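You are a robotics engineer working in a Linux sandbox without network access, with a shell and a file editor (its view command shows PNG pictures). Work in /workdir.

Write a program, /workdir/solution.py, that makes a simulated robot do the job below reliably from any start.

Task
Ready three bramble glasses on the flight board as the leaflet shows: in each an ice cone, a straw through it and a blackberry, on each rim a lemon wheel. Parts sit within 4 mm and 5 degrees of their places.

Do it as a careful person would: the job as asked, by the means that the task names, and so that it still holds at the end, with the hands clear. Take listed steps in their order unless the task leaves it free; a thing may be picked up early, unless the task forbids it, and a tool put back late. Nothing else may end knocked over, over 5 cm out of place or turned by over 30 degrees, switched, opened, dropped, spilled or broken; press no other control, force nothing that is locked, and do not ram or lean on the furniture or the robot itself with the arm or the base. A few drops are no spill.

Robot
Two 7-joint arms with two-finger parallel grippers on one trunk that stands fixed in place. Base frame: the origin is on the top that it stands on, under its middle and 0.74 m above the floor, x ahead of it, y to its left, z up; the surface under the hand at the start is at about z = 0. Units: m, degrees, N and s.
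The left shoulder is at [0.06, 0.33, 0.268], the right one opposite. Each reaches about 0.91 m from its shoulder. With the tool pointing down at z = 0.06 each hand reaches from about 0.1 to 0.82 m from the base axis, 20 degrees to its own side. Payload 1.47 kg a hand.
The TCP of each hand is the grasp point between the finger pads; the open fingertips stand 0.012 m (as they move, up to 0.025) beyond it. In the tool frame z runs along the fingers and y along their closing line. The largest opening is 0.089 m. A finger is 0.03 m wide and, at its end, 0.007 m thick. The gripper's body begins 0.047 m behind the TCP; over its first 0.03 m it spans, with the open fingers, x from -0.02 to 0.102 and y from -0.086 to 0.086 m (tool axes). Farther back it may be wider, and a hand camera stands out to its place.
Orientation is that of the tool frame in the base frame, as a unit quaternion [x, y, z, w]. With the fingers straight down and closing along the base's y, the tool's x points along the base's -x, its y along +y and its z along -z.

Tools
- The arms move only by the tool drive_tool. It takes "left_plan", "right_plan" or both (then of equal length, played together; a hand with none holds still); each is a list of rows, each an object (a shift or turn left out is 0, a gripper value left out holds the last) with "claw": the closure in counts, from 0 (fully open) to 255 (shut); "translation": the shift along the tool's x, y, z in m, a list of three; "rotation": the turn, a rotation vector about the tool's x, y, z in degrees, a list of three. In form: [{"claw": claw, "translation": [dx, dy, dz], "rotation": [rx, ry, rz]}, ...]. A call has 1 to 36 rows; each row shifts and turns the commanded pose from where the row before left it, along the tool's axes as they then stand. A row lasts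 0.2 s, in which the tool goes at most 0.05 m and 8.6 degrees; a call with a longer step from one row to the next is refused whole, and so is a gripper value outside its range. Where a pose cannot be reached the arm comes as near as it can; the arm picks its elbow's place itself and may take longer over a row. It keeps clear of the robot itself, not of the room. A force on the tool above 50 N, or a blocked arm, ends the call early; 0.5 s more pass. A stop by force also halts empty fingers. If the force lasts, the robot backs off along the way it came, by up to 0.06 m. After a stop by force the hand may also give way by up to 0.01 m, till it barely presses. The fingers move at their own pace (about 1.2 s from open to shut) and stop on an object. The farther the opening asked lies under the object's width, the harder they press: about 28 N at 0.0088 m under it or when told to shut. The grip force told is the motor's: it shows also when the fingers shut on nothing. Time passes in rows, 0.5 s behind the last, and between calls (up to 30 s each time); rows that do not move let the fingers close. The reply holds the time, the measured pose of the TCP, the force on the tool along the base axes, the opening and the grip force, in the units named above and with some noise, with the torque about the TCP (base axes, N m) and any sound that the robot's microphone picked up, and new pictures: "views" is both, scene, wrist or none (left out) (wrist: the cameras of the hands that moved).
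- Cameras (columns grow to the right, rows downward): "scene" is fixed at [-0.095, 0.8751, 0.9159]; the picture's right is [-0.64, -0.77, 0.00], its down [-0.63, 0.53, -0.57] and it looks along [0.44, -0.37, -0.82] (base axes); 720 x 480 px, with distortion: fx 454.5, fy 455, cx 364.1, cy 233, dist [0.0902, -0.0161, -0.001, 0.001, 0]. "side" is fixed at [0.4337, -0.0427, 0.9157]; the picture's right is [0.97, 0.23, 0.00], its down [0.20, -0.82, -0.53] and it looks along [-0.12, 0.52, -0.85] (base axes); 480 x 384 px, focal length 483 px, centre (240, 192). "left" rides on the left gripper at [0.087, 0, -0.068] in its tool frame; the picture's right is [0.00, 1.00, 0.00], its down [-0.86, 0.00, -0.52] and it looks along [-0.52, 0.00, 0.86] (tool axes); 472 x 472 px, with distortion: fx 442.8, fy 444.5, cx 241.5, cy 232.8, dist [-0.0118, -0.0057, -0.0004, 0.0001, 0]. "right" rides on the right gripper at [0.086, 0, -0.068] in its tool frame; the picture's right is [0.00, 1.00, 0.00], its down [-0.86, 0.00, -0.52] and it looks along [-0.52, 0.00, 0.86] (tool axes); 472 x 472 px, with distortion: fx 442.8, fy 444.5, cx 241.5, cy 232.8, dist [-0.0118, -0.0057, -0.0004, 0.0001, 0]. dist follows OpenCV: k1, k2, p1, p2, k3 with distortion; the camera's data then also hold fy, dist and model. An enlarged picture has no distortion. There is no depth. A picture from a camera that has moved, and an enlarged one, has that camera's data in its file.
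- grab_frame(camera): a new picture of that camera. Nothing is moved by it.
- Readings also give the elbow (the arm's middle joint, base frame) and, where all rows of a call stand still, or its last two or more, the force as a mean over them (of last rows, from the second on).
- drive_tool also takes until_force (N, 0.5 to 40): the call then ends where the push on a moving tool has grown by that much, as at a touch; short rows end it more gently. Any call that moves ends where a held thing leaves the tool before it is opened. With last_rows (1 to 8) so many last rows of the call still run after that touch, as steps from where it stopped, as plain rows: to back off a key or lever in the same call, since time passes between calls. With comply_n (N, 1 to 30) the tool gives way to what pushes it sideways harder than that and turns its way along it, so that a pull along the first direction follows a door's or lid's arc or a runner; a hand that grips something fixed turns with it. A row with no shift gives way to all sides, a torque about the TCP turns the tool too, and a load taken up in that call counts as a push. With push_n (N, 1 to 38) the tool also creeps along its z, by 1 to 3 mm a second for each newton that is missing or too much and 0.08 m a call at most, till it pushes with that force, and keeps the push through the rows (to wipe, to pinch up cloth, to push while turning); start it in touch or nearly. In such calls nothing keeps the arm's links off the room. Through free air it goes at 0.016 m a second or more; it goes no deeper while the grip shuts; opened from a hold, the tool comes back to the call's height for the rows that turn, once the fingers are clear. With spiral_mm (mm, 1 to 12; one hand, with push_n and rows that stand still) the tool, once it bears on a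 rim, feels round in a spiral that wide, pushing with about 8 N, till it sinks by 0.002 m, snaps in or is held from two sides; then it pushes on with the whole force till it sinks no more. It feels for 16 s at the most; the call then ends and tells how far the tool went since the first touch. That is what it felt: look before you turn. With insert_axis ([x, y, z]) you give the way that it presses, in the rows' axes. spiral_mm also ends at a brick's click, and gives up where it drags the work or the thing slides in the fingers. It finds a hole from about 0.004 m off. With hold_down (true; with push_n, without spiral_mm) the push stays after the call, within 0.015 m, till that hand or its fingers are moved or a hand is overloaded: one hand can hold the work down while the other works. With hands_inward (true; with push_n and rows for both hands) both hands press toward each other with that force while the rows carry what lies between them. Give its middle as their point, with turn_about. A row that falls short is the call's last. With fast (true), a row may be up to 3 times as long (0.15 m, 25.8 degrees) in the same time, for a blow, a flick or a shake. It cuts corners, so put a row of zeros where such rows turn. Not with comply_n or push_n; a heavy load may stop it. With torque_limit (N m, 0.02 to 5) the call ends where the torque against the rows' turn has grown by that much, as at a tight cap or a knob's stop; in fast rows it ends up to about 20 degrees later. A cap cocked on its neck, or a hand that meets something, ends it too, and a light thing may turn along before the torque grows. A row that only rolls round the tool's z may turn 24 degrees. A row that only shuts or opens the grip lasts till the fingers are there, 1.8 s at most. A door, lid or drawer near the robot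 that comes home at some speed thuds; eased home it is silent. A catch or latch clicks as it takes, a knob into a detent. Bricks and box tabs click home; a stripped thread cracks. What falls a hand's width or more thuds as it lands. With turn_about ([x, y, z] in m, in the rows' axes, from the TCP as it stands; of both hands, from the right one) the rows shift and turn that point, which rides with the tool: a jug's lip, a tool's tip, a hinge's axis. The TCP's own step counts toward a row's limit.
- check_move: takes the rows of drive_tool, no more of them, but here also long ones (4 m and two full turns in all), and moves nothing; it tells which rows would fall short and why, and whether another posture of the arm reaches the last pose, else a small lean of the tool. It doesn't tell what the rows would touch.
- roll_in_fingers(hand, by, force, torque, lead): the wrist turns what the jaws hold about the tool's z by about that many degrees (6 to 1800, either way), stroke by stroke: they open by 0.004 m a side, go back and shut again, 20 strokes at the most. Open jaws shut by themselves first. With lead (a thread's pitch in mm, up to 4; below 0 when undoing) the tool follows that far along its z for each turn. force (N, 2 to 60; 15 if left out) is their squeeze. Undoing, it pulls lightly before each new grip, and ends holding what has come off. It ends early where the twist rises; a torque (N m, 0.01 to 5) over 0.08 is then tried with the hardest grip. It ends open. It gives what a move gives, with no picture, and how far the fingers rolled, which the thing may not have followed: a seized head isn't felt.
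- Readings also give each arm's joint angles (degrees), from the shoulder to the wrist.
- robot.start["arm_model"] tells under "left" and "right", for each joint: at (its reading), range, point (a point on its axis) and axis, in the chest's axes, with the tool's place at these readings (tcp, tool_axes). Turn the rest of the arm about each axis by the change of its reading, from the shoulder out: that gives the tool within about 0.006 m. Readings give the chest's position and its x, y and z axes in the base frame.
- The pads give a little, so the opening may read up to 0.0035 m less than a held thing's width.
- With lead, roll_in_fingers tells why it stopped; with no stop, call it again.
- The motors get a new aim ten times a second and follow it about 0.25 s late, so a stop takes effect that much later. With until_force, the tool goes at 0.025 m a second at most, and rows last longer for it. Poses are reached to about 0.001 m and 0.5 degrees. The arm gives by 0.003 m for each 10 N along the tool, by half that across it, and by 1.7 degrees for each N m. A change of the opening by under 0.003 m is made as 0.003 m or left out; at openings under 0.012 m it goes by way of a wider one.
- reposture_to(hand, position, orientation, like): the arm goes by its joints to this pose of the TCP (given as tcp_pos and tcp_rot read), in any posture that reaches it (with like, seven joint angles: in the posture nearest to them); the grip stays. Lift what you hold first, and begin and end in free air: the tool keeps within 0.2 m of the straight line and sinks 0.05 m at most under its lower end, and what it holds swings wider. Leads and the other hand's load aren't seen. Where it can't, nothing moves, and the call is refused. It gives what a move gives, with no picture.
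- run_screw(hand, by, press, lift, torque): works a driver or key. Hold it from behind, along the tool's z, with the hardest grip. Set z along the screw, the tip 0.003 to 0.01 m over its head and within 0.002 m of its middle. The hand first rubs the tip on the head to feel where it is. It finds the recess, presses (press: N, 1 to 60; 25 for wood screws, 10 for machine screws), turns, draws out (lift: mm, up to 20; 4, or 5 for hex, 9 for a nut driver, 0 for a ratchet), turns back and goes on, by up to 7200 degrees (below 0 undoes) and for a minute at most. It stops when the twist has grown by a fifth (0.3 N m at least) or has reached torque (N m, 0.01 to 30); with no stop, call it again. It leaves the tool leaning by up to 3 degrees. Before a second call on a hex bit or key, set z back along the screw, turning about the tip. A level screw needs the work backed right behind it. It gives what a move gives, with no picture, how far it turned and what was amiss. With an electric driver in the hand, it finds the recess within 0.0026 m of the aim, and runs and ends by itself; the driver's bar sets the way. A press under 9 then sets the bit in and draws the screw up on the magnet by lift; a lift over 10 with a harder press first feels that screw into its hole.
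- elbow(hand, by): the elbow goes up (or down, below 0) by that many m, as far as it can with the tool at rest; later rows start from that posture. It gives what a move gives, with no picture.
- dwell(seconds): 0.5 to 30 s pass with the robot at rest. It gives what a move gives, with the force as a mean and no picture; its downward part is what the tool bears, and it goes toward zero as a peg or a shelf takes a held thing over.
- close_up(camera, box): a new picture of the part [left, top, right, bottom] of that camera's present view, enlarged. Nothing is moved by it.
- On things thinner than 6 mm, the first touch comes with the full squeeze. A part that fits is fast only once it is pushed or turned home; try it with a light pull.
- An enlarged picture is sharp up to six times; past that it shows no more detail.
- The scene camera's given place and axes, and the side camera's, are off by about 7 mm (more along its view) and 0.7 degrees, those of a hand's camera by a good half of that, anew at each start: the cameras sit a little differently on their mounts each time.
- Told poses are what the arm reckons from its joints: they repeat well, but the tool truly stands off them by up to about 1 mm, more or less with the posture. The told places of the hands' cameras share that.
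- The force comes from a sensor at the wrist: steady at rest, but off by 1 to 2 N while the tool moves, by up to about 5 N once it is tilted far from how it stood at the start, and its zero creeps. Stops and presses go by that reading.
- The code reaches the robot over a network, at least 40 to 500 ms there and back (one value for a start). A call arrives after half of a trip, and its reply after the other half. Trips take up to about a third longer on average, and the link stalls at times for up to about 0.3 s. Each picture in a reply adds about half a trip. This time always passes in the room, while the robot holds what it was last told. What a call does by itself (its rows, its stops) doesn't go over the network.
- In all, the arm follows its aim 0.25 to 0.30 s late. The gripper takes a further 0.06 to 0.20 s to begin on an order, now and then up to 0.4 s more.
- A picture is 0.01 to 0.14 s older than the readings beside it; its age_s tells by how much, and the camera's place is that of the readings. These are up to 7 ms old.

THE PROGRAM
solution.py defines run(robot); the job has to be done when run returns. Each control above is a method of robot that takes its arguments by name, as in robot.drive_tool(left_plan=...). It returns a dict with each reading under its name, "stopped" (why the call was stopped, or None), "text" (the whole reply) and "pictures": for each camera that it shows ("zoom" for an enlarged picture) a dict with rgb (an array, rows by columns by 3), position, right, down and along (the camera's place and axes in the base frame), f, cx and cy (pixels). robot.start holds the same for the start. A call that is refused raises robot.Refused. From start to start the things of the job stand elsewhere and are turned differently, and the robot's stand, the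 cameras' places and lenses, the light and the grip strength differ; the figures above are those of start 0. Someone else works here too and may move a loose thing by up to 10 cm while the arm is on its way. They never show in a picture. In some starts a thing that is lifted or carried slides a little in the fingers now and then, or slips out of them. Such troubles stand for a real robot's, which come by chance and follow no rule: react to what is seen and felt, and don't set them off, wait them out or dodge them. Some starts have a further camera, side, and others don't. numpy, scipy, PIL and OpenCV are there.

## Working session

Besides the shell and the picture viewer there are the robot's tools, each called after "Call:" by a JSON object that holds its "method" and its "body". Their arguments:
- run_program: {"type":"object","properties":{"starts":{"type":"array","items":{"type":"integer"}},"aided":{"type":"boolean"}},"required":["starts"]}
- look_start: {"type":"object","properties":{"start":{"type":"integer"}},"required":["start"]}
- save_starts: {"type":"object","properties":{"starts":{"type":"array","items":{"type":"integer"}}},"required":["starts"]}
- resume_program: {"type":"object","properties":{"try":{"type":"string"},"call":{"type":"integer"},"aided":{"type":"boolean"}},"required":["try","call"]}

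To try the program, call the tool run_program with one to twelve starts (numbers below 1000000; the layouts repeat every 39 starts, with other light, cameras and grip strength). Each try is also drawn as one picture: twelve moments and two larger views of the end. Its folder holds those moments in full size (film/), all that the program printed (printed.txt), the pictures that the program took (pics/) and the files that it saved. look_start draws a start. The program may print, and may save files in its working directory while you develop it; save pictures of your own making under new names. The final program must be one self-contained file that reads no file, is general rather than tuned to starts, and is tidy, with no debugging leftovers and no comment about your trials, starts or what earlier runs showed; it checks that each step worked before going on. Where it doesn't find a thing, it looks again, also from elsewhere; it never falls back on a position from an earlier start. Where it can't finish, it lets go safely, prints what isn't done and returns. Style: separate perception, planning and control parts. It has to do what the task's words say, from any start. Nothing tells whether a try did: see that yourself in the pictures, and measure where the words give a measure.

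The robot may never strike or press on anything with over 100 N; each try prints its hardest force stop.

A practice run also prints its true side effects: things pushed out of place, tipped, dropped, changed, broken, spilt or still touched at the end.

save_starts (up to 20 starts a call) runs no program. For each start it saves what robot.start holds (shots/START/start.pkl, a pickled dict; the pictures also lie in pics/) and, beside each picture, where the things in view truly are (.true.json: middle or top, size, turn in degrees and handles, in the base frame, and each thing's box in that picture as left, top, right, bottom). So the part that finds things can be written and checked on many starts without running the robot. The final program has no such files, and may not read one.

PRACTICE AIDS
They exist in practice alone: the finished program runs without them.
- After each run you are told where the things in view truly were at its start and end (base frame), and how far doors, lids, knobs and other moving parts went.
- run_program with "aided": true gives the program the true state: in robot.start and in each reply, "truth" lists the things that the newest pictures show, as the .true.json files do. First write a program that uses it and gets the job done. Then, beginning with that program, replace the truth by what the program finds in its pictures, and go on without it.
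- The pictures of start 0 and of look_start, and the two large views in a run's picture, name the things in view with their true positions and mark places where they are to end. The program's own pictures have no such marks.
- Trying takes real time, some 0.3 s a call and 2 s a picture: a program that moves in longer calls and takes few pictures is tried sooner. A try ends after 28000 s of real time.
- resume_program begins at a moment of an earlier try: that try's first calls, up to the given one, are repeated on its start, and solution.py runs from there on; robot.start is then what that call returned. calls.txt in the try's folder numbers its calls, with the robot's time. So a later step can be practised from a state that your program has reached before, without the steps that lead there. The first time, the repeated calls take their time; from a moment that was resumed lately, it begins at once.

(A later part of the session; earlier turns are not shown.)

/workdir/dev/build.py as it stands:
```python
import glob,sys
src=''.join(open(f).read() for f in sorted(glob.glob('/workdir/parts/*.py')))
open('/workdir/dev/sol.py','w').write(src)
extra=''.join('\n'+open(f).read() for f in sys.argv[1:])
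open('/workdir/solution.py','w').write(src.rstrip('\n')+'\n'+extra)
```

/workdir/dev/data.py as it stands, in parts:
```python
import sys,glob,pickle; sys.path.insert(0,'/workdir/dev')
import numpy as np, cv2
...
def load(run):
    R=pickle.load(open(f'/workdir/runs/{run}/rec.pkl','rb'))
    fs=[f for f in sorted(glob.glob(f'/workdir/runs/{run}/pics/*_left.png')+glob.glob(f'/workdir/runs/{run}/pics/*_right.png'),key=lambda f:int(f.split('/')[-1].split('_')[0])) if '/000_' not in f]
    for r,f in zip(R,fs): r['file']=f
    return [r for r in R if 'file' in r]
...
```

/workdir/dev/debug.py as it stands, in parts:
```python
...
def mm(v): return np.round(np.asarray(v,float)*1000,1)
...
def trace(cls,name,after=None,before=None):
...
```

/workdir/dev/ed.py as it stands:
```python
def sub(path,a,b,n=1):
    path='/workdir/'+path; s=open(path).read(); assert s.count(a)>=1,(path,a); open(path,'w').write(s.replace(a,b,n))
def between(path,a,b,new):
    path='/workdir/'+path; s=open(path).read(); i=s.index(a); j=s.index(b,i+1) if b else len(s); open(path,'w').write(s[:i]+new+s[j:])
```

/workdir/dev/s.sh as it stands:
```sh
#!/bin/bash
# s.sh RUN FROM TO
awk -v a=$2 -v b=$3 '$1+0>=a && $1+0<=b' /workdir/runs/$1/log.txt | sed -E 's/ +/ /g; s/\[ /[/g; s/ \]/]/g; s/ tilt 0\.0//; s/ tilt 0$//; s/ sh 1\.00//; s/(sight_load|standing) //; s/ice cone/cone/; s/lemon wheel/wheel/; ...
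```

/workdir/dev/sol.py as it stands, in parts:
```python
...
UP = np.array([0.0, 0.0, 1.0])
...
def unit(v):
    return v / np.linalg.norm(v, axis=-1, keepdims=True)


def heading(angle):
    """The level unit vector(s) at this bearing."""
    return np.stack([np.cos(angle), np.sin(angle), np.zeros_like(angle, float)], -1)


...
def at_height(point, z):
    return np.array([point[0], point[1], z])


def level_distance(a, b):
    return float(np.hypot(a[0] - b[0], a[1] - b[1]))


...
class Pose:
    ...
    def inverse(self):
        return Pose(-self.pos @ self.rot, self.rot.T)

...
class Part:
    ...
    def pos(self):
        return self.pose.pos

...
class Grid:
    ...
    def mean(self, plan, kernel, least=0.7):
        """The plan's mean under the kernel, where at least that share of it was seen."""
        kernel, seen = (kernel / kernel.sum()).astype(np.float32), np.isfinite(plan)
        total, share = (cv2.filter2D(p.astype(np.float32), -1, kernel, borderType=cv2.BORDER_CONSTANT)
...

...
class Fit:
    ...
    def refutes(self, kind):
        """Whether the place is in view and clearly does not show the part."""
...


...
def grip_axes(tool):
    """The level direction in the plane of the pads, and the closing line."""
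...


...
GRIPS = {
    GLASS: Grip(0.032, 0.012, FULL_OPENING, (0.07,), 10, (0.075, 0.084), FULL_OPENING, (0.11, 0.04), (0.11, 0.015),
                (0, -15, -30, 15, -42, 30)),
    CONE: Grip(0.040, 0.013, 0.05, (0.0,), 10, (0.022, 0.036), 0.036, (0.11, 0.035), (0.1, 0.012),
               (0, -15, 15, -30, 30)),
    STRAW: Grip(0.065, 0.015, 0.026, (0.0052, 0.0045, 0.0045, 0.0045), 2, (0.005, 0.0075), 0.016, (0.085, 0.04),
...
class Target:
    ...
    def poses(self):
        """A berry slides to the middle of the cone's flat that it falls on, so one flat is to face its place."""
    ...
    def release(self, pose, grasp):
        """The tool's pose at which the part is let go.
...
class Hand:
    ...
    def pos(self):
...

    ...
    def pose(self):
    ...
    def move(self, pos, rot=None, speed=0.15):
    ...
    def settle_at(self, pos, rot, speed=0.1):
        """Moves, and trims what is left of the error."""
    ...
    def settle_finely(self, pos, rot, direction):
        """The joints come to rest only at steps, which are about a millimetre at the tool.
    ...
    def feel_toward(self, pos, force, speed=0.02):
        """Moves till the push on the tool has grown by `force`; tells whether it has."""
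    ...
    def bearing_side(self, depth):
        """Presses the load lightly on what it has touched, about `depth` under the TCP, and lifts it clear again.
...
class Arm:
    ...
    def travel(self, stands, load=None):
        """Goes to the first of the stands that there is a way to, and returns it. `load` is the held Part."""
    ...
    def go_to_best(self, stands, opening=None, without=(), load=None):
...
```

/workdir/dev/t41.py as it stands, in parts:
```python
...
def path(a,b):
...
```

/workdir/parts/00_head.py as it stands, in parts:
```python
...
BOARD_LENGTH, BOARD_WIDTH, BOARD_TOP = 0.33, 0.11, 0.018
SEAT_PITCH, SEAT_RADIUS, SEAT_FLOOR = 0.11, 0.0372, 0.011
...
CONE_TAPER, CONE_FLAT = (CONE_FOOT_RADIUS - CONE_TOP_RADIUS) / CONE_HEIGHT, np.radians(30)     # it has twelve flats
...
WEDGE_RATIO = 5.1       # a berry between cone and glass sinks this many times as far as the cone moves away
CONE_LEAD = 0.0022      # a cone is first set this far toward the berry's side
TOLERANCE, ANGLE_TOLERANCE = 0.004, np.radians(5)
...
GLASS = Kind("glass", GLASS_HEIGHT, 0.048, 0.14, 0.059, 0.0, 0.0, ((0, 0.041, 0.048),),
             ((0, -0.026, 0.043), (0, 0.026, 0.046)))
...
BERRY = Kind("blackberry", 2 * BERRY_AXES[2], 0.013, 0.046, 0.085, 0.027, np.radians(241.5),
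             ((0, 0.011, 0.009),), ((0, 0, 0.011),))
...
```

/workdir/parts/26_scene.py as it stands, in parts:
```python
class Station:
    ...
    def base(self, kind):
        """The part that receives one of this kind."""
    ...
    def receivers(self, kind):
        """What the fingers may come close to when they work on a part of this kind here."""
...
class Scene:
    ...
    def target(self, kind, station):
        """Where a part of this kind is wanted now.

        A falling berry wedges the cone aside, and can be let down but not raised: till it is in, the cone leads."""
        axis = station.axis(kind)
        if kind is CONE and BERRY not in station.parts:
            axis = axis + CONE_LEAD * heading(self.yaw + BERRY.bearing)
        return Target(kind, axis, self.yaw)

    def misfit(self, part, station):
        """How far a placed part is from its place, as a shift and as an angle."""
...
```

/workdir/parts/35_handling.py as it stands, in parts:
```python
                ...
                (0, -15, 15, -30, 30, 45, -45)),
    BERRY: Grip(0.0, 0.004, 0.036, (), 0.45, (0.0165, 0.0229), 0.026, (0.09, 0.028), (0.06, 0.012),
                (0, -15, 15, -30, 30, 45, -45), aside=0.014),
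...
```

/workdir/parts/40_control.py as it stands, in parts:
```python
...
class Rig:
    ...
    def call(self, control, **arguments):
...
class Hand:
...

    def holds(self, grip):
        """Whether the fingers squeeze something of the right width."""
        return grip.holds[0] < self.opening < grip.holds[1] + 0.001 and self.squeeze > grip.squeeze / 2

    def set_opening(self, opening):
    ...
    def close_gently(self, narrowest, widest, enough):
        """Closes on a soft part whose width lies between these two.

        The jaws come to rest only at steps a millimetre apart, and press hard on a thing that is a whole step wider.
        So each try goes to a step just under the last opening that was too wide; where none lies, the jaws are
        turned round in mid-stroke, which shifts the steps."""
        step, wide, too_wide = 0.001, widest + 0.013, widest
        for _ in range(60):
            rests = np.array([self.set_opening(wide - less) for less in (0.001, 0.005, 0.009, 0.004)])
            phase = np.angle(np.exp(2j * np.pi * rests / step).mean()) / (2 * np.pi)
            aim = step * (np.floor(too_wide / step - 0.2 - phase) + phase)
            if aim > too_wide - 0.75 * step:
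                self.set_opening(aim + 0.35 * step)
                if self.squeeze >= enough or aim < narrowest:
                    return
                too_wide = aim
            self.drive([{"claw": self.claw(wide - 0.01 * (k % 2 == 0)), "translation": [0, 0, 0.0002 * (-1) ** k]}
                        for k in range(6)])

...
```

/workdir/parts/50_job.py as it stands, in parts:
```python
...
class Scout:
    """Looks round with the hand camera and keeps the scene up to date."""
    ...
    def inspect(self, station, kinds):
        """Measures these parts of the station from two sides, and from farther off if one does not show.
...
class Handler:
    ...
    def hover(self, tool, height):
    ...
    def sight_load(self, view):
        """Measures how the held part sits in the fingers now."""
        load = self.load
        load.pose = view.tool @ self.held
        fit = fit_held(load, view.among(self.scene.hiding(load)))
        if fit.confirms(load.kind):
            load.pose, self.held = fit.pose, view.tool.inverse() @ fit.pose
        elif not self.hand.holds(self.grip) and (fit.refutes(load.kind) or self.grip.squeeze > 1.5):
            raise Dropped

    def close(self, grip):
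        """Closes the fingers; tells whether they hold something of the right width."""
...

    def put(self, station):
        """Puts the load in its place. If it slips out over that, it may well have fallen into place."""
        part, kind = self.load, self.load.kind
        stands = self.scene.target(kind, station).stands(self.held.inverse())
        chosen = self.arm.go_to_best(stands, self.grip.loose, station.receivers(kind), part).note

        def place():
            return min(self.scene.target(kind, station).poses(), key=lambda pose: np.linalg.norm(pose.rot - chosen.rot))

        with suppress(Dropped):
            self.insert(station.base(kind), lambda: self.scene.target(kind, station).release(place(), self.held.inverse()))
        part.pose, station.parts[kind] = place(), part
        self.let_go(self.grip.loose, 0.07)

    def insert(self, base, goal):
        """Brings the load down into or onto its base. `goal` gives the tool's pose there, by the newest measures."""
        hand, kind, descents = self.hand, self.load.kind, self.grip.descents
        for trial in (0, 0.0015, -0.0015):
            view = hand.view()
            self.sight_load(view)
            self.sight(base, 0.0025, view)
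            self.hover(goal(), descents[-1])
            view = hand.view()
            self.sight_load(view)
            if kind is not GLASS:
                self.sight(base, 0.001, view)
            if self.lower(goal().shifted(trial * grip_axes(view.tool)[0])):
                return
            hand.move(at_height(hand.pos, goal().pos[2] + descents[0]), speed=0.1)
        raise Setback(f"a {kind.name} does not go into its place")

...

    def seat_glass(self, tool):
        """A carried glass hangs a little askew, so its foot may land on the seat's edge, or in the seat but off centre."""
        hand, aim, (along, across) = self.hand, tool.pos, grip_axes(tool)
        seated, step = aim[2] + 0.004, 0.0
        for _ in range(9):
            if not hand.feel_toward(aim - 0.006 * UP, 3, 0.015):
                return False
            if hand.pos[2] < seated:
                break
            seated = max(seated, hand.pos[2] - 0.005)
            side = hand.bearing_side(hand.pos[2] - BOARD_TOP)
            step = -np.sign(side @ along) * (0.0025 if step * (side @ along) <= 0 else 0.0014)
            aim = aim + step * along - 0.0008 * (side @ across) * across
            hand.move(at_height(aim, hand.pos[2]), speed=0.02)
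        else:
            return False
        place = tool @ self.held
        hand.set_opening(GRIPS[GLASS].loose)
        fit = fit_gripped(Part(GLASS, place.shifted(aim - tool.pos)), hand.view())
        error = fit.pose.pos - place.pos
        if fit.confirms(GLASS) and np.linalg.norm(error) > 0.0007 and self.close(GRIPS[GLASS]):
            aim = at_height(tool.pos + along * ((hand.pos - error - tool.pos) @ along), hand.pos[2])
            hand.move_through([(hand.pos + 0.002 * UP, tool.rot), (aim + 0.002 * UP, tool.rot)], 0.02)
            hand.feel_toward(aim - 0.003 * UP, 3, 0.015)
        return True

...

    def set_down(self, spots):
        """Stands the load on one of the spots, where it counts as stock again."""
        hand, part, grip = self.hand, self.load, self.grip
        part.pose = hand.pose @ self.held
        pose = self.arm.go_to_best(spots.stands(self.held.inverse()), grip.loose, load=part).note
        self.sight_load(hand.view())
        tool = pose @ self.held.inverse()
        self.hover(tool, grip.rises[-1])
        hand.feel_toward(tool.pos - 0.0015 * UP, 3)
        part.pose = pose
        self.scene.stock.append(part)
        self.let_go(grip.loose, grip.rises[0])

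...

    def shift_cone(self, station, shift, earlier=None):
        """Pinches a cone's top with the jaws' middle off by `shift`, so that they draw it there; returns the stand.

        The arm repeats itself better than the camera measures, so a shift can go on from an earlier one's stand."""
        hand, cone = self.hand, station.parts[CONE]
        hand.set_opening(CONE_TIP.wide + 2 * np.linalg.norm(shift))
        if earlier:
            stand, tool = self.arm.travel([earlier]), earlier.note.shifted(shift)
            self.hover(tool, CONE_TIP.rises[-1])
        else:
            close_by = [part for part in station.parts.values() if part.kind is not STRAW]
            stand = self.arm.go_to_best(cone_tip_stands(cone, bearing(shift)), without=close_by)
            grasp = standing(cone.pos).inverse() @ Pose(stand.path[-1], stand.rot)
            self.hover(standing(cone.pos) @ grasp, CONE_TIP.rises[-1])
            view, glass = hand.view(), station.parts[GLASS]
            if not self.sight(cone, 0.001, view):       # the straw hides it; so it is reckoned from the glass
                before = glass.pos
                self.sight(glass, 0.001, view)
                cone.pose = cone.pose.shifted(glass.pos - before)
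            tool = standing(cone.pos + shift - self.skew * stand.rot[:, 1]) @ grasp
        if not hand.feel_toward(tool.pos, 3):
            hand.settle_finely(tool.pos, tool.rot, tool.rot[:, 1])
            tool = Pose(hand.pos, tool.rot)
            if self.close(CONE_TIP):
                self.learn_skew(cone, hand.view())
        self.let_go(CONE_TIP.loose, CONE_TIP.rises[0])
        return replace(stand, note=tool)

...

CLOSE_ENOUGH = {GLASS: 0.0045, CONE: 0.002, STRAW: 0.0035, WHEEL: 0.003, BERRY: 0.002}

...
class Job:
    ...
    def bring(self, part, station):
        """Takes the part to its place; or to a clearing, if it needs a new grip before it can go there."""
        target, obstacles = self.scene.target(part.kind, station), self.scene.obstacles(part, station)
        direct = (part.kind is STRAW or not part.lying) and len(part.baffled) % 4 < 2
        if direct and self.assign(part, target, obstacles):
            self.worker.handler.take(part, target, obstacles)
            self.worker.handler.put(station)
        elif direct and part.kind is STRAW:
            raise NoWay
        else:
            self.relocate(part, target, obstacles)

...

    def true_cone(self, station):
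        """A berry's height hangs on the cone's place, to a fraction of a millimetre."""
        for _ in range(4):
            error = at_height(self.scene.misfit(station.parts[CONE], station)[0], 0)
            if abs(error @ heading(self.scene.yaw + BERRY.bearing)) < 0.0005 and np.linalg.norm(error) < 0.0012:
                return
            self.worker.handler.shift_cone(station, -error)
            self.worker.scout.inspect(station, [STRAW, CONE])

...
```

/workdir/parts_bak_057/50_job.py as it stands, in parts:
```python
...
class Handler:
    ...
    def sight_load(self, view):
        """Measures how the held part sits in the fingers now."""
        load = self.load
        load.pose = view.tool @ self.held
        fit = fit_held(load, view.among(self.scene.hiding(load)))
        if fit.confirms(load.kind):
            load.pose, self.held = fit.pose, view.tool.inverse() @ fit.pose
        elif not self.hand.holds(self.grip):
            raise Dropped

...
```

```bash
cd /workdir && cat > /tmp/e3.py <<'E'
import sys; sys.path.insert(0,'/workdir/dev')
from ed import *
C='parts/40_control.py'
sub(C,'''    def holds(self, grip):
        """Whether the fingers squeeze something of the right width."""
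        return grip.holds[0] < self.opening < grip.holds[1] + 0.001 and self.squeeze > grip.squeeze / 2
''','''    def mean_squeeze(self):
        """One reading is too noisy to tell a light grip from a mere touch."""
        readings = [self.squeeze]
        for _ in range(5):
            self.rig.call("dwell", seconds=0.5)
            readings.append(self.squeeze)
        return np.mean(readings)

    def holds(self, grip):
        """Whether the fingers squeeze something of the right width."""
        return (grip.holds[0] < self.opening < grip.holds[1] + 0.001
                and (self.squeeze > grip.squeeze or self.mean_squeeze() > grip.squeeze / 2))
''')
sub(C,'''        step, wide, too_wide = 0.001, widest + 0.013, widest
''','''        step, wide, too_wide, squeeze = 0.001, widest + 0.013, widest, 0.0
''')
sub(C,'''            if aim > too_wide - 0.75 * step:
                self.set_opening(aim + 0.35 * step)
                if self.squeeze >= enough or aim < narrowest:
                    return
                too_wide = aim
''','''            if aim > too_wide - (0.75 - 0.25 * squeeze / enough) * step:
                self.set_opening(aim + 0.35 * step)
                too_wide, squeeze = aim, self.mean_squeeze()
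                if squeeze >= enough or aim < narrowest:
                    return
''')
sub('parts/35_handling.py','0.036, (), 0.45,','0.036, (), 0.72,')
sub('parts/50_job.py','''        elif not self.hand.holds(self.grip) and (fit.refutes(load.kind) or self.grip.squeeze > 1.5):
''','''        elif not self.hand.holds(self.grip):
''')
E
python3 /tmp/e3.py; grep -n "== glass\|== ice\|== straw\|== black" runs/061_start73/log.txt | cut -d: -f2 | tr '\n' ' '; dev/s.sh 061_start73 150 205 150 | grep -v OFFP; dev/s.sh 061_start73 627 700 150 | grep -v OFFP
```

```text
  62 == glass -1 t=103  160 == glass 0 t=245  208 == glass 1 t=302  249 == ice cone -1 t=350  389 == ice cone 0 t=524  466 == ice cone 1 t=613  541 == straw -1 t=699  627 == straw 0 t=815  689 == straw 1 t=896  864 == blackberry -1 t=1122 1006 == blackberry 0 t=1332 1109 == blackberry 1 t=1461  150 feel True [0. 0.3 5.6] [-0.1 -0.1 -3.7] lean -30
 152 v49 seat_glass gripped glass q 0.51 sh 0.36 moved [0.2 0.3 0.] ERR [-0.4 -0.5 0.]
 160 v51 inspect flight board q 0.46 sh 0.66 moved [-0.8 0.1 0.] ERR [-0.4 -0. 0.] tilt 0 yaw 0
 160 v51 inspect freely glass q 0.71 moved [1.4 0.8 0.5] ERR [0.1 0.6 0.5]
 160 MISFIT glass [1.4 0.8 0.5] 0 
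 160 == glass 0 t=245
 160 eff left 1.7
 169 v52 approach glass q 0.53 moved [-0.6 -0.8 0.] ERR [-0.8 -0.3 0.]
 173 v53 approach glass q 0.34 moved [-0.1 -0.6 0.] ERR [-0.9 -0.9 0.]
 177 feel False [0.5 0.3 -0.8] [-0.5 -0.4 0.9] lean 15
 178 closed 81.2 mm 27.9 N lean 15
 179 v54 take gripped glass q 0.28 sh 0.23 UNC moved [-1.2 -1.5 0.] ERR [-1.9 -1.9 0.]
 181 v55 held glass q 0.30 sh 0.23 moved [-1.4 -1.7 0.] tilt 0.2 ERR [-1.4 -1.9 0.2]
 184 v56 held glass q 0.22 sh 0.23 UNC moved [-0.1 -0.2 0.] tilt 0.2 ERR [-1.9 1.5 -0.3]
 184 v56 insert flight board q 0.60 sh 0.18 moved [1.1 -0.5 0.] ERR [0.7 -0.5 0.] tilt 0 yaw 0
 188 v57 held glass q 0.31 sh 0.22 moved [-0.2 -0.5 0.2] tilt 0.3 ERR [-1.7 1.7 0.4]
 192 feel True [-0.5 0. 11.9] [0.3 0.2 -2.9] lean 15
 193 moved [152.2 164.6 99.8] [-0.6 0.7 -0.2] [-20. 0. 20.]
 194 moved [153.1 165. 100.6] [0. 0. -2.8] [-10. -40. 10.]
 194 side [99. -13. 0.] toolx [86. -44. -25.]
 196 feel True [-0.5 0. 6.1] [-0.3 -0.1 -2.3] lean 15
 198 v58 seat_glass gripped glass q 0.32 sh 0.31 moved [-0.4 -0.2 -0.] ERR [-2.1 1.2 -0.]
 199 closed 81.2 mm 28.3 N lean 15
 201 feel True [-0.6 0.1 3.1] [-0.8 1.2 0.5] lean 15
 627 v124 inspect freely glass q 0.70 sh 0.93 moved [0. -0.3 0.7] ERR [-0.2 0.2 0.7]
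 627 v124 inspect freely straw q 0.69 sh 0.58 moved [-0.9 -0.4 0.8] tilt 0.2 ERR [0.2 -0.5 0.3]
 627 v124 inspect freely cone q 0.55 sh 0.63 moved [-0.2 0.1 0.4] ERR [0.2 0.5 0.6]
 627 MISFIT straw [-0. -1. -0.4] 0 cone [0.4 0.3 -0.1] 0 
 627 == straw 0 t=815
 627 eff left 2.2
 636 v125 approach straw q 0.65 sh 0.89 moved [-0.7 -0.6 0.] ERR [0.1 -0.4 0.]
 640 v126 approach straw q 0.55 moved [-0.6 -0.7 0.] ERR [-0.5 -1.1 0.]
 644 feel False [0.3 -0.3 0.2] [-0.3 -0.1 0.3] lean 15
 645 closed 6.0 mm 3.8 N lean 15
 646 v127 take gripped straw q 0.53 sh 0.72 moved [-0.7 -0.4 -0.] tilt 0.6 ERR [-1.3 -1.5 -0.]
 648 v128 held straw q 0.72 sh 0.73 moved [0.2 0.4 -0.1] tilt 1.0 ERR [-1.1 -0.7 -0.]
 652 v129 held straw q 0.64 sh 0.73 moved [-0.2 0.3 0.5] tilt 0.5 ERR [-2.4 1.7 -0.5] tilt 1
 652 v129 insert cone q 0.51 sh 0.63 moved [-0.6 0.5 0.] ERR [0.2 0.8 0.7]
 656 v130 held straw q 0.67 sh 0.70 moved [0.1 -0.2 -0.3] tilt 0.4 ERR [-1.6 0.4 -0.8] tilt 1
 656 v130 insert cone q 0.63 sh 0.51 moved [0.1 -0.3 0.] ERR [0.3 0.5 0.7]
 661 feel True [-0.4 0.1 4.4] [-0.3 -0.1 0.] lean 16
 668 v132 inspect freely glass q 0.71 sh 0.79 moved [0.2 0.2 0.8] ERR [0. 1.2 0.8]
 668 v132 inspect freely cone q 0.67 sh 0.58 moved [1. 0.1 0.4] ERR [0.3 0.6 1.1]
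 668 v132 inspect freely straw q 0.72 sh 0.57 moved [-0.1 0.5 0.4] tilt 0.1 ERR [0.2 1.1 0.4]
 668 MISFIT cone [1.3 -0.6 0.3] 0 straw [-1. 0.5 -0.4] 0 
 668 SHIFT [-1.3 0.6 -0.] skews [-0.4 -0.3 -0.8 -0.1 -0.4 -0.4]
 675 v133 shift_cone cone q 0.53 sh 0.67 moved [0.7 -0.6 0.] ERR [1. -0.1 0.3]
 676 feel False [0.6 -0.1 0.2] [0.1 0.1 -0.5] lean 15
 680 fine 0.05 [0.2 0.5 -0.1]
 681 closed 23.2 mm 16.5 N lean 15
 682 v134 learn_skew gripped cone q 0.45 sh 0.90 moved [-1. 0.5 -0.] ERR [1.1 0.7 0.3]
 689 v136 inspect freely glass q 0.69 sh 0.89 moved [-0.2 -0.2 0.5] ERR [-0.2 0.9 0.5]
 689 v136 inspect freely straw q 0.70 sh 0.57 moved [-0. 0.2 0.9] tilt 0.3 ERR [0.2 1.3 0.5]
 689 v136 inspect freely cone q 0.56 sh 0.64 moved [-1.5 0.1 1.2] ERR [0.6 0.4 1.5]
 689 MISFIT straw [-0.4 0.9 0.] 0 cone [0.8 -0.6 1.] 0 
 689 == straw 1 t=896
 689 eff left 1.2
 697 v137 approach straw q 0.55 sh 0.91 moved [-1.1 -0.9 0.] ERR [-0.3 -0.7 0.]
```

```bash
cd /workdir && dev/s.sh 061_start73 201 209 150 | grep -v OFFP; dev/s.sh 061_start73 1006 1109 150 | grep -E "MISFIT|SHIFT|fine|closed"; python3 - <<'E'
import glob,re
import numpy as np
V={}
for d in sorted(glob.glob('/workdir/runs/0[4-6]*')):
    try: L=open(d+'/log.txt').read().split('\n')
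    except: continue
    F={}
    for l in L:
        if 'FINAL' in l:
            k=l[11:23].strip(); F[k]=np.array([[float(x) for x in m.split()] for m in re.findall(r'\[([^\]]*)\]',l)])
    if F and all(len(v)==3 and np.abs(v).max()<8 for v in F.values()) and d[-13:]>'':
        for k,v in F.items(): V.setdefault(k,[]).extend(np.linalg.norm(v,axis=1))
        V.setdefault('cone-glass',[]).extend(np.linalg.norm(F['ice cone']-F['glass'],axis=1))
        if max(np.linalg.norm(v,axis=1).max() for v in F.values())>3.5: print(d[14:],{k:v[np.linalg.norm(v,axis=1).argmax()].tolist() for k,v in F.items() if np.linalg.norm(v,axis=1).max()>2.5})
for k,v in V.items(): print(k,len(v),np.round(np.percentile(v,[50,75,90,97,100]),1))
E
```

```text
 201 feel True [-0.6 0.1 3.1] [-0.8 1.2 0.5] lean 15
 208 v60 inspect flight board q 0.49 sh 0.33 moved [-1. 0.9 0.] ERR [-0.3 0.4 0.] tilt 0 yaw 0
 208 v60 inspect freely glass q 0.63 moved [1.9 -1.6 1.3] ERR [-0.4 0.8 1.3]
 208 MISFIT glass [1.9 -1.6 1.3] 0 
 208 == glass 1 t=302
 208 eff left 1.3
1006 MISFIT cone [1. -0. 0.] 0 berry [1. -1.1 0.3] 30 
1039 closed 22.4 mm 0.6 N lean 30 t=1378
1060 fine 0.02 [-0.1 -0.2 -0.2]
1069 MISFIT cone [1.8 1.6 0.5] 0 berry [-0. 0.3 9.2] 15 
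1069 SHIFT [0.1 -1.7 0.] skews [-0.4 -0.3 -0.8 -0.1 -0.4 -0.4 -0.6 -0.6]
1079 fine -0.08 [-0.2 0.1 0.2]
1080 closed 22.4 mm 16.3 N lean -0
1088 MISFIT cone [1.5 0.5 0.2] 0 berry [-0.1 0.1 3.7] 15 
1088 SHIFT [0. -0.8 0.] again skews [-0.4 -0.3 -0.8 -0.1 -0.4 -0.4 -0.6 -0.6 -0.7]
1100 fine -0.10 [-0.4 0.1 0.1]
1101 closed 22.4 mm 17.0 N lean 0
1109 MISFIT cone [2.5 -0.6 0.7] 0 berry [-0.1 -0. 0.6] 15 
040_start10 {'glass': [-2.0, -2.0, 0.0], 'lemon wheel': [3.0, 1.0, 0.0], 'blackberry': [-6.0, -6.0, 2.0]}
040_start11 {'ice cone': [0.0, -4.0, 0.0], 'straw': [1.0, -3.0, 0.0], 'lemon wheel': [2.0, -2.0, 0.0]}
040_start15 {'ice cone': [2.0, -2.0, 0.0], 'straw': [2.0, -2.0, 0.0], 'lemon wheel': [3.0, 0.0, 0.0], 'blackberry': [1.0, -1.0, -5.0]}
045_start11 {'glass': [3.0, 1.0, 0.0], 'ice cone': [3.0, 0.0, 0.0], 'blackberry': [3.0, 1.0, -4.0]}
045_start13 {'glass': [2.0, -2.0, 0.0], 'straw': [-2.0, 2.0, 0.0], 'lemon wheel': [2.0, -2.0, 0.0], 'blackberry': [-1.0, -2.0, -5.0]}
049_start4 {'straw': [0.0, 4.0, 0.0], 'lemon wheel': [-3.0, 1.0, 0.0], 'blackberry': [0.0, 2.0, -4.0]}
050_start17 {'blackberry': [-1.0, 0.0, 4.0]}
050_start26 {'blackberry': [1.0, -3.0, -4.0]}
050_start6 {'blackberry': [2.0, 0.0, -3.0]}
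057_start74 {'ice cone': [-3.0, 0.0, 0.0], 'straw': [-4.0, 0.0, 0.0], 'blackberry': [-2.0, -1.0, 2.0]}
061_start73 {'glass': [2.0, -2.0, 0.0], 'ice cone': [4.0, -3.0, 0.0], 'straw': [3.0, -1.0, 0.0], 'blackberry': [-4.0, 2.0, -1.0]}
glass 60 [1.4 2.  2.2 2.8 3.2]
ice cone 60 [1.4 2.2 2.3 3.2 5. ]
straw 60 [1.7 2.2 3.2 3.4 4. ]
lemon wheel 60 [1.4 2.2 2.8 3.  3.2]
blackberry 60 [2.4 3.  4.6 5.4 8.7]
cone-glass 60 [1.  1.4 2.  2.2 3. ]
```

```bash
cd /workdir && cat > /tmp/e4.py <<'E'
import sys; sys.path.insert(0,'/workdir/dev')
from ed import *
J='parts/50_job.py'
between(J,'    def put(self, station):','    def insert(','''    def put(self, station):
        """Puts the load in its place; returns the stand, noted with the tool's pose at the release.

        If the load slips out over that, it may well have fallen into place."""
        part, kind = self.load, self.load.kind
        stands = self.scene.target(kind, station).stands(self.held.inverse())
        stand = self.arm.go_to_best(stands, self.grip.loose, station.receivers(kind), part)

        def place():
            return min(self.scene.target(kind, station).poses(), key=lambda pose: np.linalg.norm(pose.rot - stand.note.rot))

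        with suppress(Dropped):
            self.insert(station.base(kind), lambda: self.scene.target(kind, station).release(place(), self.held.inverse()))
        part.pose, station.parts[kind] = place(), part
        return replace(stand, note=self.let_go(self.grip.loose, 0.07))

''')
between(J,'    def seat_glass(self, tool):','    def set_down(','''    def seat_glass(self, tool):
        """A carried glass hangs a little askew, so its foot may land on the seat's edge; then it is moved off that."""
        hand, aim, (along, across) = self.hand, tool.pos, grip_axes(tool)
        seated, step = aim[2] + 0.004, 0.0
        for _ in range(9):
            if not hand.feel_toward(aim - 0.006 * UP, 3, 0.015):
                break
            if hand.pos[2] < seated:
                return True
            seated = max(seated, hand.pos[2] - 0.005)
            side = hand.bearing_side(hand.pos[2] - BOARD_TOP)
            step = -np.sign(side @ along) * (0.0025 if step * (side @ along) <= 0 else 0.0014)
            aim = aim + step * along - 0.0008 * (side @ across) * across
            hand.move(at_height(aim, hand.pos[2]), speed=0.02)
        return False

    def let_go(self, opening, rise):
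        """Opens the fingers and draws back; returns the tool's pose at the release."""
        self.hand.set_opening(opening)
        self.load, released = None, self.hand.pose
        self.hand.move(released.pos + rise * UP, speed=0.1)
        return released

''')
sub(J,'''    def shift_cone(self, station, shift, earlier=None):''','''    def shift_glass(self, shift, earlier):
        """Takes a seated glass again just as it was let go from the earlier stand, and moves it by `shift`."""
        hand, grip, tool = self.hand, GRIPS[GLASS], earlier.note
        self.arm.travel([earlier])
        self.hover(tool, grip.rises[-1])
        if not hand.feel_toward(tool.pos, 3):
            hand.settle_at(tool.pos, tool.rot, 0.02)
            if self.close(grip):
                with suppress(Dropped):
                    hand.move(tool.pos + LIFT * UP, speed=0.02)
                    hand.settle_finely(tool.pos + shift + LIFT * UP, tool.rot, unit(shift))
                    hand.feel_toward(hand.pos - 0.004 * UP, 3, 0.015)
        return replace(earlier, note=self.let_go(grip.loose, 0.07))

    def shift_cone(self, station, shift, earlier=None):''')
sub(J,'''            self.worker.handler.put(station)
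''','''            stand = self.worker.handler.put(station)
            if part.kind is GLASS:
                self.true_glass(station, stand)
''')
sub(J,'''    def true_cone(self, station):''','''    def true_glass(self, station, stand):
        """A glass has a few millimetres of play in its seat, and all that is put in it would share its error."""
        for _ in range(3):
            unseen = self.worker.scout.inspect(station, [GLASS])
            error, tilt = self.scene.misfit(station.parts[GLASS], station)
            if unseen or tilt > ANGLE_TOLERANCE / 2 or not 0.001 < np.linalg.norm(error[:2]) < CLOSE_ENOUGH[GLASS]:
                return
            stand = self.worker.handler.shift_glass(-at_height(error, 0), stand)

    def true_cone(self, station):''')
sub('parts/26_scene.py','axis = axis + CONE_LEAD * heading(self.yaw + BERRY.bearing)','axis = axis + CONE_LEAD * heading(self.yaw + BERRY.bearing + CONE_FLAT / 2)')
sub('parts/00_head.py','CONE_LEAD = 0.0022 ','CONE_LEAD = 0.00228')
sub(J,'CLOSE_ENOUGH = {','LIFT = 0.0015\nCLOSE_ENOUGH = {')
E
python3 /tmp/e4.py; cat > dev/only.py <<'E'
KINDS_ONLY=(GLASS,)
_ns=Job.next_step
def ns(self):
    r=_ns(self); return r if r and r[0] in KINDS_ONLY else None
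Job.next_step=ns; Job.garnish_effort=lambda s,d:0; Job.undone=lambda s:[]
trace(Handler,'shift_glass',before=lambda s,shift,e:('  SHIFTG',mm(shift)))
_insp=Scout.inspect
def insp(self,st,kinds):
    r=_insp(self,st,kinds); T=G['truth']; b=[t for t in T if t['name']=='flight board']; g=[t for t in T if t['name']=='serving glass']
    if b and g:
        b=b[0]; g=min(g,key=lambda t:level_distance(t['centre'],st.seat)); s=min((b['centre']+i*SEAT_PITCH*heading(self.scene.board.pose.yaw) for i in (-1,0,1)),key=lambda p:level_distance(p,st.seat))
        print(st.index,mm(self.scene.misfit(st.parts[GLASS],st)[0][:2]),mm((g['centre']-s)[:2]).round(),end=' | ')
    return r
Scout.inspect=insp
E
python3 dev/build.py dev/debug.py dev/only.py; grep -n "grip_axes" parts/*.py | head -3
```

```text
parts/23_fit.py:228:def grip_axes(tool):
parts/23_fit.py:235:    along, across = grip_axes(view.tool)
parts/23_fit.py:247:    along, across = grip_axes(view.tool)
```

Call:
{"method": "run_program", "body": {"starts": [73,74,11,13], "aided": true}}

```text
start 73: the program ran to its end; ended at 467 s after 334 calls; force stops 0; side effects: none; picture: runs/065_start73/film.png
truly, at the start (base frame, m): flight board middle [0.149, 0.166, 0.009], turned 2.0 degrees; serving glass middle [0.174, 0.021, 0.048], turned 62.0 degrees; ice cone middle [0.144, -0.175, 0.054], turned -87.0 degrees; purple straw middle [0.308, -0.32, 0.088], turned -72.0 degrees; garnish blackberry middle [0.419, 0.061, 0.013], turned 1.0 degrees; lemon wheel middle [0.449, 0.235, 0.032], turned 0.0 degrees; serving glass middle [0.333, 0.319, 0.048], turned 42.0 degrees; ice cone middle [0.234, -0.17, 0.054], turned -17.0 degrees; purple straw middle [0.35, -0.306, 0.088], turned -72.0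 degrees; garnish blackberry middle [0.427, 0.016, 0.013], turned 10.0 degrees; lemon wheel middle [0.449, 0.19, 0.032], turned 0.0 degrees; serving glass middle [0.296, 0.459, 0.048], turned 39.0 degrees; ice cone middle [0.323, -0.164, 0.054], turned 53.0 degrees; purple straw middle [0.393, -0.292, 0.088], turned -72.0 degrees; garnish blackberry middle [0.436, -0.029, 0.013], turned 19.0 degrees; lemon wheel middle [0.449, 0.145, 0.032], turned 0.0 degrees
truly, at the end (base frame, m): flight board middle [0.149, 0.167, 0.009], turned 2.0 degrees; serving glass middle [0.039, 0.164, 0.059], turned -39.0 degrees; ice cone middle [0.144, -0.175, 0.054], turned -87.0 degrees; purple straw middle [0.308, -0.32, 0.088], turned -72.0 degrees; garnish blackberry middle [0.419, 0.061, 0.013], turned 1.0 degrees; lemon wheel middle [0.449, 0.235, 0.032], turned 0.0 degrees; serving glass middle [0.148, 0.167, 0.059], turned -45.0 degrees; ice cone middle [0.234, -0.17, 0.054], turned -17.0 degrees; purple straw middle [0.35, -0.306, 0.088], turned -72.0 degrees; garnish blackberry middle [0.427, 0.016, 0.013], turned 10.0 degrees; lemon wheel middle [0.449, 0.19, 0.032], turned 0.0 degrees; serving glass middle [0.258, 0.171, 0.059], turned -48.0 degrees; ice cone middle [0.323, -0.164, 0.054], turned 53.0 degrees; purple straw middle [0.393, -0.292, 0.088], turned -72.0 degrees; garnish blackberry middle [0.436, -0.029, 0.013], turned 19.0 degrees; lemon wheel middle [0.449, 0.145, 0.032], turned 0.0 degrees
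-1 [0.2 1.4] [-1.  1.] | -1 [ 1.3 -0.2] [-0. -0.] | -1 [-1.1 -0.2] [-1. -0.] | -1 [0.7 0.2] [-0.  1.] | 0 [ 1.  -0.6] [0. 0.] | 0 [-0.6 -0.5] [-1.  0.] | 0 [-0.3 -0.3] [-1.  0.] | 1 [-0.6 -1.8] [-1. -1.] | 1 [1.2 0.6] [0. 1.] | 1 [-0.  -0.4] [-1.  0.] | 1 [ 0.1 -0.5] [-1.  0.] | All three glasses are ready.

start 74: the program ran to its end; ended at 336 s after 272 calls; force stops 0; side effects: none; picture: runs/065_start74/film.png
truly, at the start (base frame, m): flight board middle [0.215, 0.204, 0.009], turned -91.0 degrees; serving glass middle [0.06, 0.441, 0.048], turned 162.0 degrees; ice cone middle [0.237, -0.058, 0.054], turned -93.0 degrees; purple straw middle [0.252, -0.194, 0.088], turned -105.0 degrees; garnish blackberry middle [0.41, 0.136, 0.013], turned -10.0 degrees; lemon wheel middle [0.363, 0.294, 0.032], turned 20.0 degrees; serving glass middle [0.382, 0.401, 0.048], turned -103.0 degrees; ice cone middle [0.327, -0.062, 0.054], turned -23.0 degrees; purple straw middle [0.295, -0.206, 0.088], turned -105.0 degrees; garnish blackberry middle [0.41, 0.09, 0.013], turned -1.0 degrees; lemon wheel middle [0.379, 0.252, 0.032], turned 20.0 degrees; serving glass middle [0.378, 0.574, 0.048], turned 130.0 degrees; ice cone middle [0.416, -0.066, 0.054], turned 47.0 degrees; purple straw middle [0.339, -0.218, 0.088], turned -105.0 degrees; garnish blackberry middle [0.41, 0.044, 0.013], turned 8.0 degrees; lemon wheel middle [0.394, 0.21, 0.032], turned 20.0 degrees
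truly, at the end (base frame, m): flight board middle [0.215, 0.204, 0.009], turned -91.0 degrees; serving glass middle [0.216, 0.205, 0.059], turned -4.0 degrees; ice cone middle [0.237, -0.058, 0.054], turned -93.0 degrees; purple straw middle [0.252, -0.194, 0.088], turned -105.0 degrees; garnish blackberry middle [0.41, 0.136, 0.013], turned -10.0 degrees; lemon wheel middle [0.363, 0.294, 0.032], turned 20.0 degrees; serving glass middle [0.216, 0.315, 0.059], turned -88.0 degrees; ice cone middle [0.327, -0.062, 0.054], turned -23.0 degrees; purple straw middle [0.295, -0.206, 0.088], turned -105.0 degrees; garnish blackberry middle [0.41, 0.09, 0.013], turned -1.0 degrees; lemon wheel middle [0.379, 0.252, 0.032], turned 20.0 degrees; serving glass middle [0.214, 0.095, 0.059], turned 65.0 degrees; ice cone middle [0.416, -0.066, 0.054], turned 47.0 degrees; purple straw middle [0.339, -0.218, 0.088], turned -105.0 degrees; garnish blackberry middle [0.41, 0.044, 0.013], turned 8.0 degrees; lemon wheel middle [0.394, 0.21, 0.032], turned 20.0 degrees
1 [-0.9 -1.3] [-1. -1.] | 1 [0.3 0.8] [0. 1.] | 1 [0.5 0.7] [0. 1.] | 0 [ 0.2 -1.8] [ 0. -1.] | 0 [0.7 0.4] [1. 1.] | 0 [0.7 0.4] [1. 1.] | -1 [ 0.8 -1.5] [ 1. -1.] | -1 [0.3 0.5] [-0.  1.] | -1 [0.3 0.5] [0. 1.] | All three glasses are ready.

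start 11: the program ran to its end; ended at 357 s after 233 calls; force stops 0; side effects: none; picture: runs/065_start11/film.png
truly, at the start (base frame, m): flight board middle [0.326, 0.033, 0.009], turned 92.0 degrees; serving glass middle [0.099, 0.211, 0.048], turned 16.0 degrees; ice cone middle [0.28, -0.205, 0.054], turned -93.0 degrees; purple straw middle [0.233, -0.345, 0.088], turned -105.0 degrees; garnish blackberry middle [0.453, -0.01, 0.013], turned -5.0 degrees; lemon wheel middle [0.445, 0.189, 0.032], turned -8.0 degrees; serving glass middle [0.485, 0.289, 0.048], turned 101.0 degrees; ice cone middle [0.37, -0.21, 0.054], turned -23.0 degrees; purple straw middle [0.277, -0.356, 0.088], turned -105.0 degrees; garnish blackberry middle [0.457, -0.055, 0.013], turned 4.0 degrees; lemon wheel middle [0.438, 0.144, 0.032], turned -8.0 degrees; serving glass middle [0.245, 0.382, 0.048], turned 18.0 degrees; ice cone middle [0.46, -0.214, 0.054], turned 47.0 degrees; purple straw middle [0.32, -0.368, 0.088], turned -105.0 degrees; garnish blackberry middle [0.461, -0.101, 0.013], turned 13.0 degrees; lemon wheel middle [0.432, 0.099, 0.032], turned -8.0 degrees
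truly, at the end (base frame, m): flight board middle [0.326, 0.033, 0.009], turned 92.0 degrees; serving glass middle [0.326, 0.033, 0.059], turned -28.0 degrees; ice cone middle [0.28, -0.205, 0.054], turned -93.0 degrees; purple straw middle [0.233, -0.345, 0.088], turned -105.0 degrees; garnish blackberry middle [0.453, -0.01, 0.013], turned -5.0 degrees; lemon wheel middle [0.445, 0.189, 0.032], turned -8.0 degrees; serving glass middle [0.323, 0.142, 0.059], turned 73.0 degrees; ice cone middle [0.37, -0.21, 0.054], turned -23.0 degrees; purple straw middle [0.277, -0.356, 0.088], turned -105.0 degrees; garnish blackberry middle [0.457, -0.055, 0.013], turned 4.0 degrees; lemon wheel middle [0.438, 0.144, 0.032], turned -8.0 degrees; serving glass middle [0.33, -0.077, 0.059], turned -85.0 degrees; ice cone middle [0.46, -0.214, 0.054], turned 47.0 degrees; purple straw middle [0.32, -0.368, 0.088], turned -105.0 degrees; garnish blackberry middle [0.461, -0.101, 0.013], turned 13.0 degrees; lemon wheel middle [0.432, 0.099, 0.032], turned -8.0 degrees
1 [0.3 0.2] [ 0. -1.] | 1 [0.8 0.3] [ 1. -1.] | 0 [-0.1  0.7] [0. 0.] | 0 [-0.2  0.5] [0. 0.] | -1 [-0.5 -1.8] [-1. -2.] | -1 [ 0.1 -0.1] [-0. -0.] | -1 [-0.   0.3] [-0. -0.] | All three glasses are ready.

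start 13: the program ran to its end; ended at 421 s after 313 calls; force stops 0; side effects: none; picture: runs/065_start13/film.png
truly, at the start (base frame, m): flight board middle [0.239, 0.056, 0.009], turned 108.0 degrees; serving glass middle [0.219, 0.318, 0.048], turned -91.0 degrees; ice cone middle [0.199, -0.212, 0.054], turned -89.0 degrees; purple straw middle [0.386, -0.314, 0.088], turned -122.0 degrees; garnish blackberry middle [0.418, 0.012, 0.013], turned -18.0 degrees; lemon wheel middle [0.444, 0.174, 0.032], turned -22.0 degrees; serving glass middle [0.458, 0.285, 0.048], turned -55.0 degrees; ice cone middle [0.289, -0.21, 0.054], turned -19.0 degrees; purple straw middle [0.425, -0.338, 0.088], turned -122.0 degrees; garnish blackberry middle [0.412, -0.033, 0.013], turned -9.0 degrees; lemon wheel middle [0.427, 0.133, 0.032], turned -22.0 degrees; serving glass middle [0.38, 0.415, 0.048], turned 19.0 degrees; ice cone middle [0.379, -0.209, 0.054], turned 51.0 degrees; purple straw middle [0.463, -0.361, 0.088], turned -122.0 degrees; garnish blackberry middle [0.406, -0.079, 0.013], turned 0.0 degrees; lemon wheel middle [0.41, 0.091, 0.032], turned -22.0 degrees
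truly, at the end (base frame, m): flight board middle [0.239, 0.056, 0.009], turned 108.0 degrees; serving glass middle [0.204, 0.16, 0.059], turned -132.0 degrees; ice cone middle [0.199, -0.212, 0.054], turned -89.0 degrees; purple straw middle [0.386, -0.314, 0.088], turned -122.0 degrees; garnish blackberry middle [0.418, 0.012, 0.013], turned -18.0 degrees; lemon wheel middle [0.444, 0.174, 0.032], turned -22.0 degrees; serving glass middle [0.238, 0.057, 0.059], turned -74.0 degrees; ice cone middle [0.289, -0.21, 0.054], turned -19.0 degrees; purple straw middle [0.425, -0.338, 0.088], turned -122.0 degrees; garnish blackberry middle [0.412, -0.033, 0.013], turned -9.0 degrees; lemon wheel middle [0.427, 0.133, 0.032], turned -22.0 degrees; serving glass middle [0.273, -0.048, 0.059], turned -11.0 degrees; ice cone middle [0.379, -0.209, 0.054], turned 51.0 degrees; purple straw middle [0.463, -0.361, 0.088], turned -122.0 degrees; garnish blackberry middle [0.406, -0.079, 0.013], turned 0.0 degrees; lemon wheel middle [0.41, 0.091, 0.032], turned -22.0 degrees
1 [-0.2  0.6] [-1. -1.] | 1 [ 0.7 -0.4] [-0. -0.] | 0 [ 0.  -2.3] [-1. -1.] | 0 [-0.1  0.4] [-1.  1.] | 0 [0.  0.5] [-1.  1.] | -1 [-0.6 -1.6] [-1. -0.] | -1 [-0.6 -1.4] [-2.  1.] | -1 [ 0.4 -0.7] [0. 1.] | -1 [ 0.5 -0.6] [0. 1.] | All three glasses are ready.
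```

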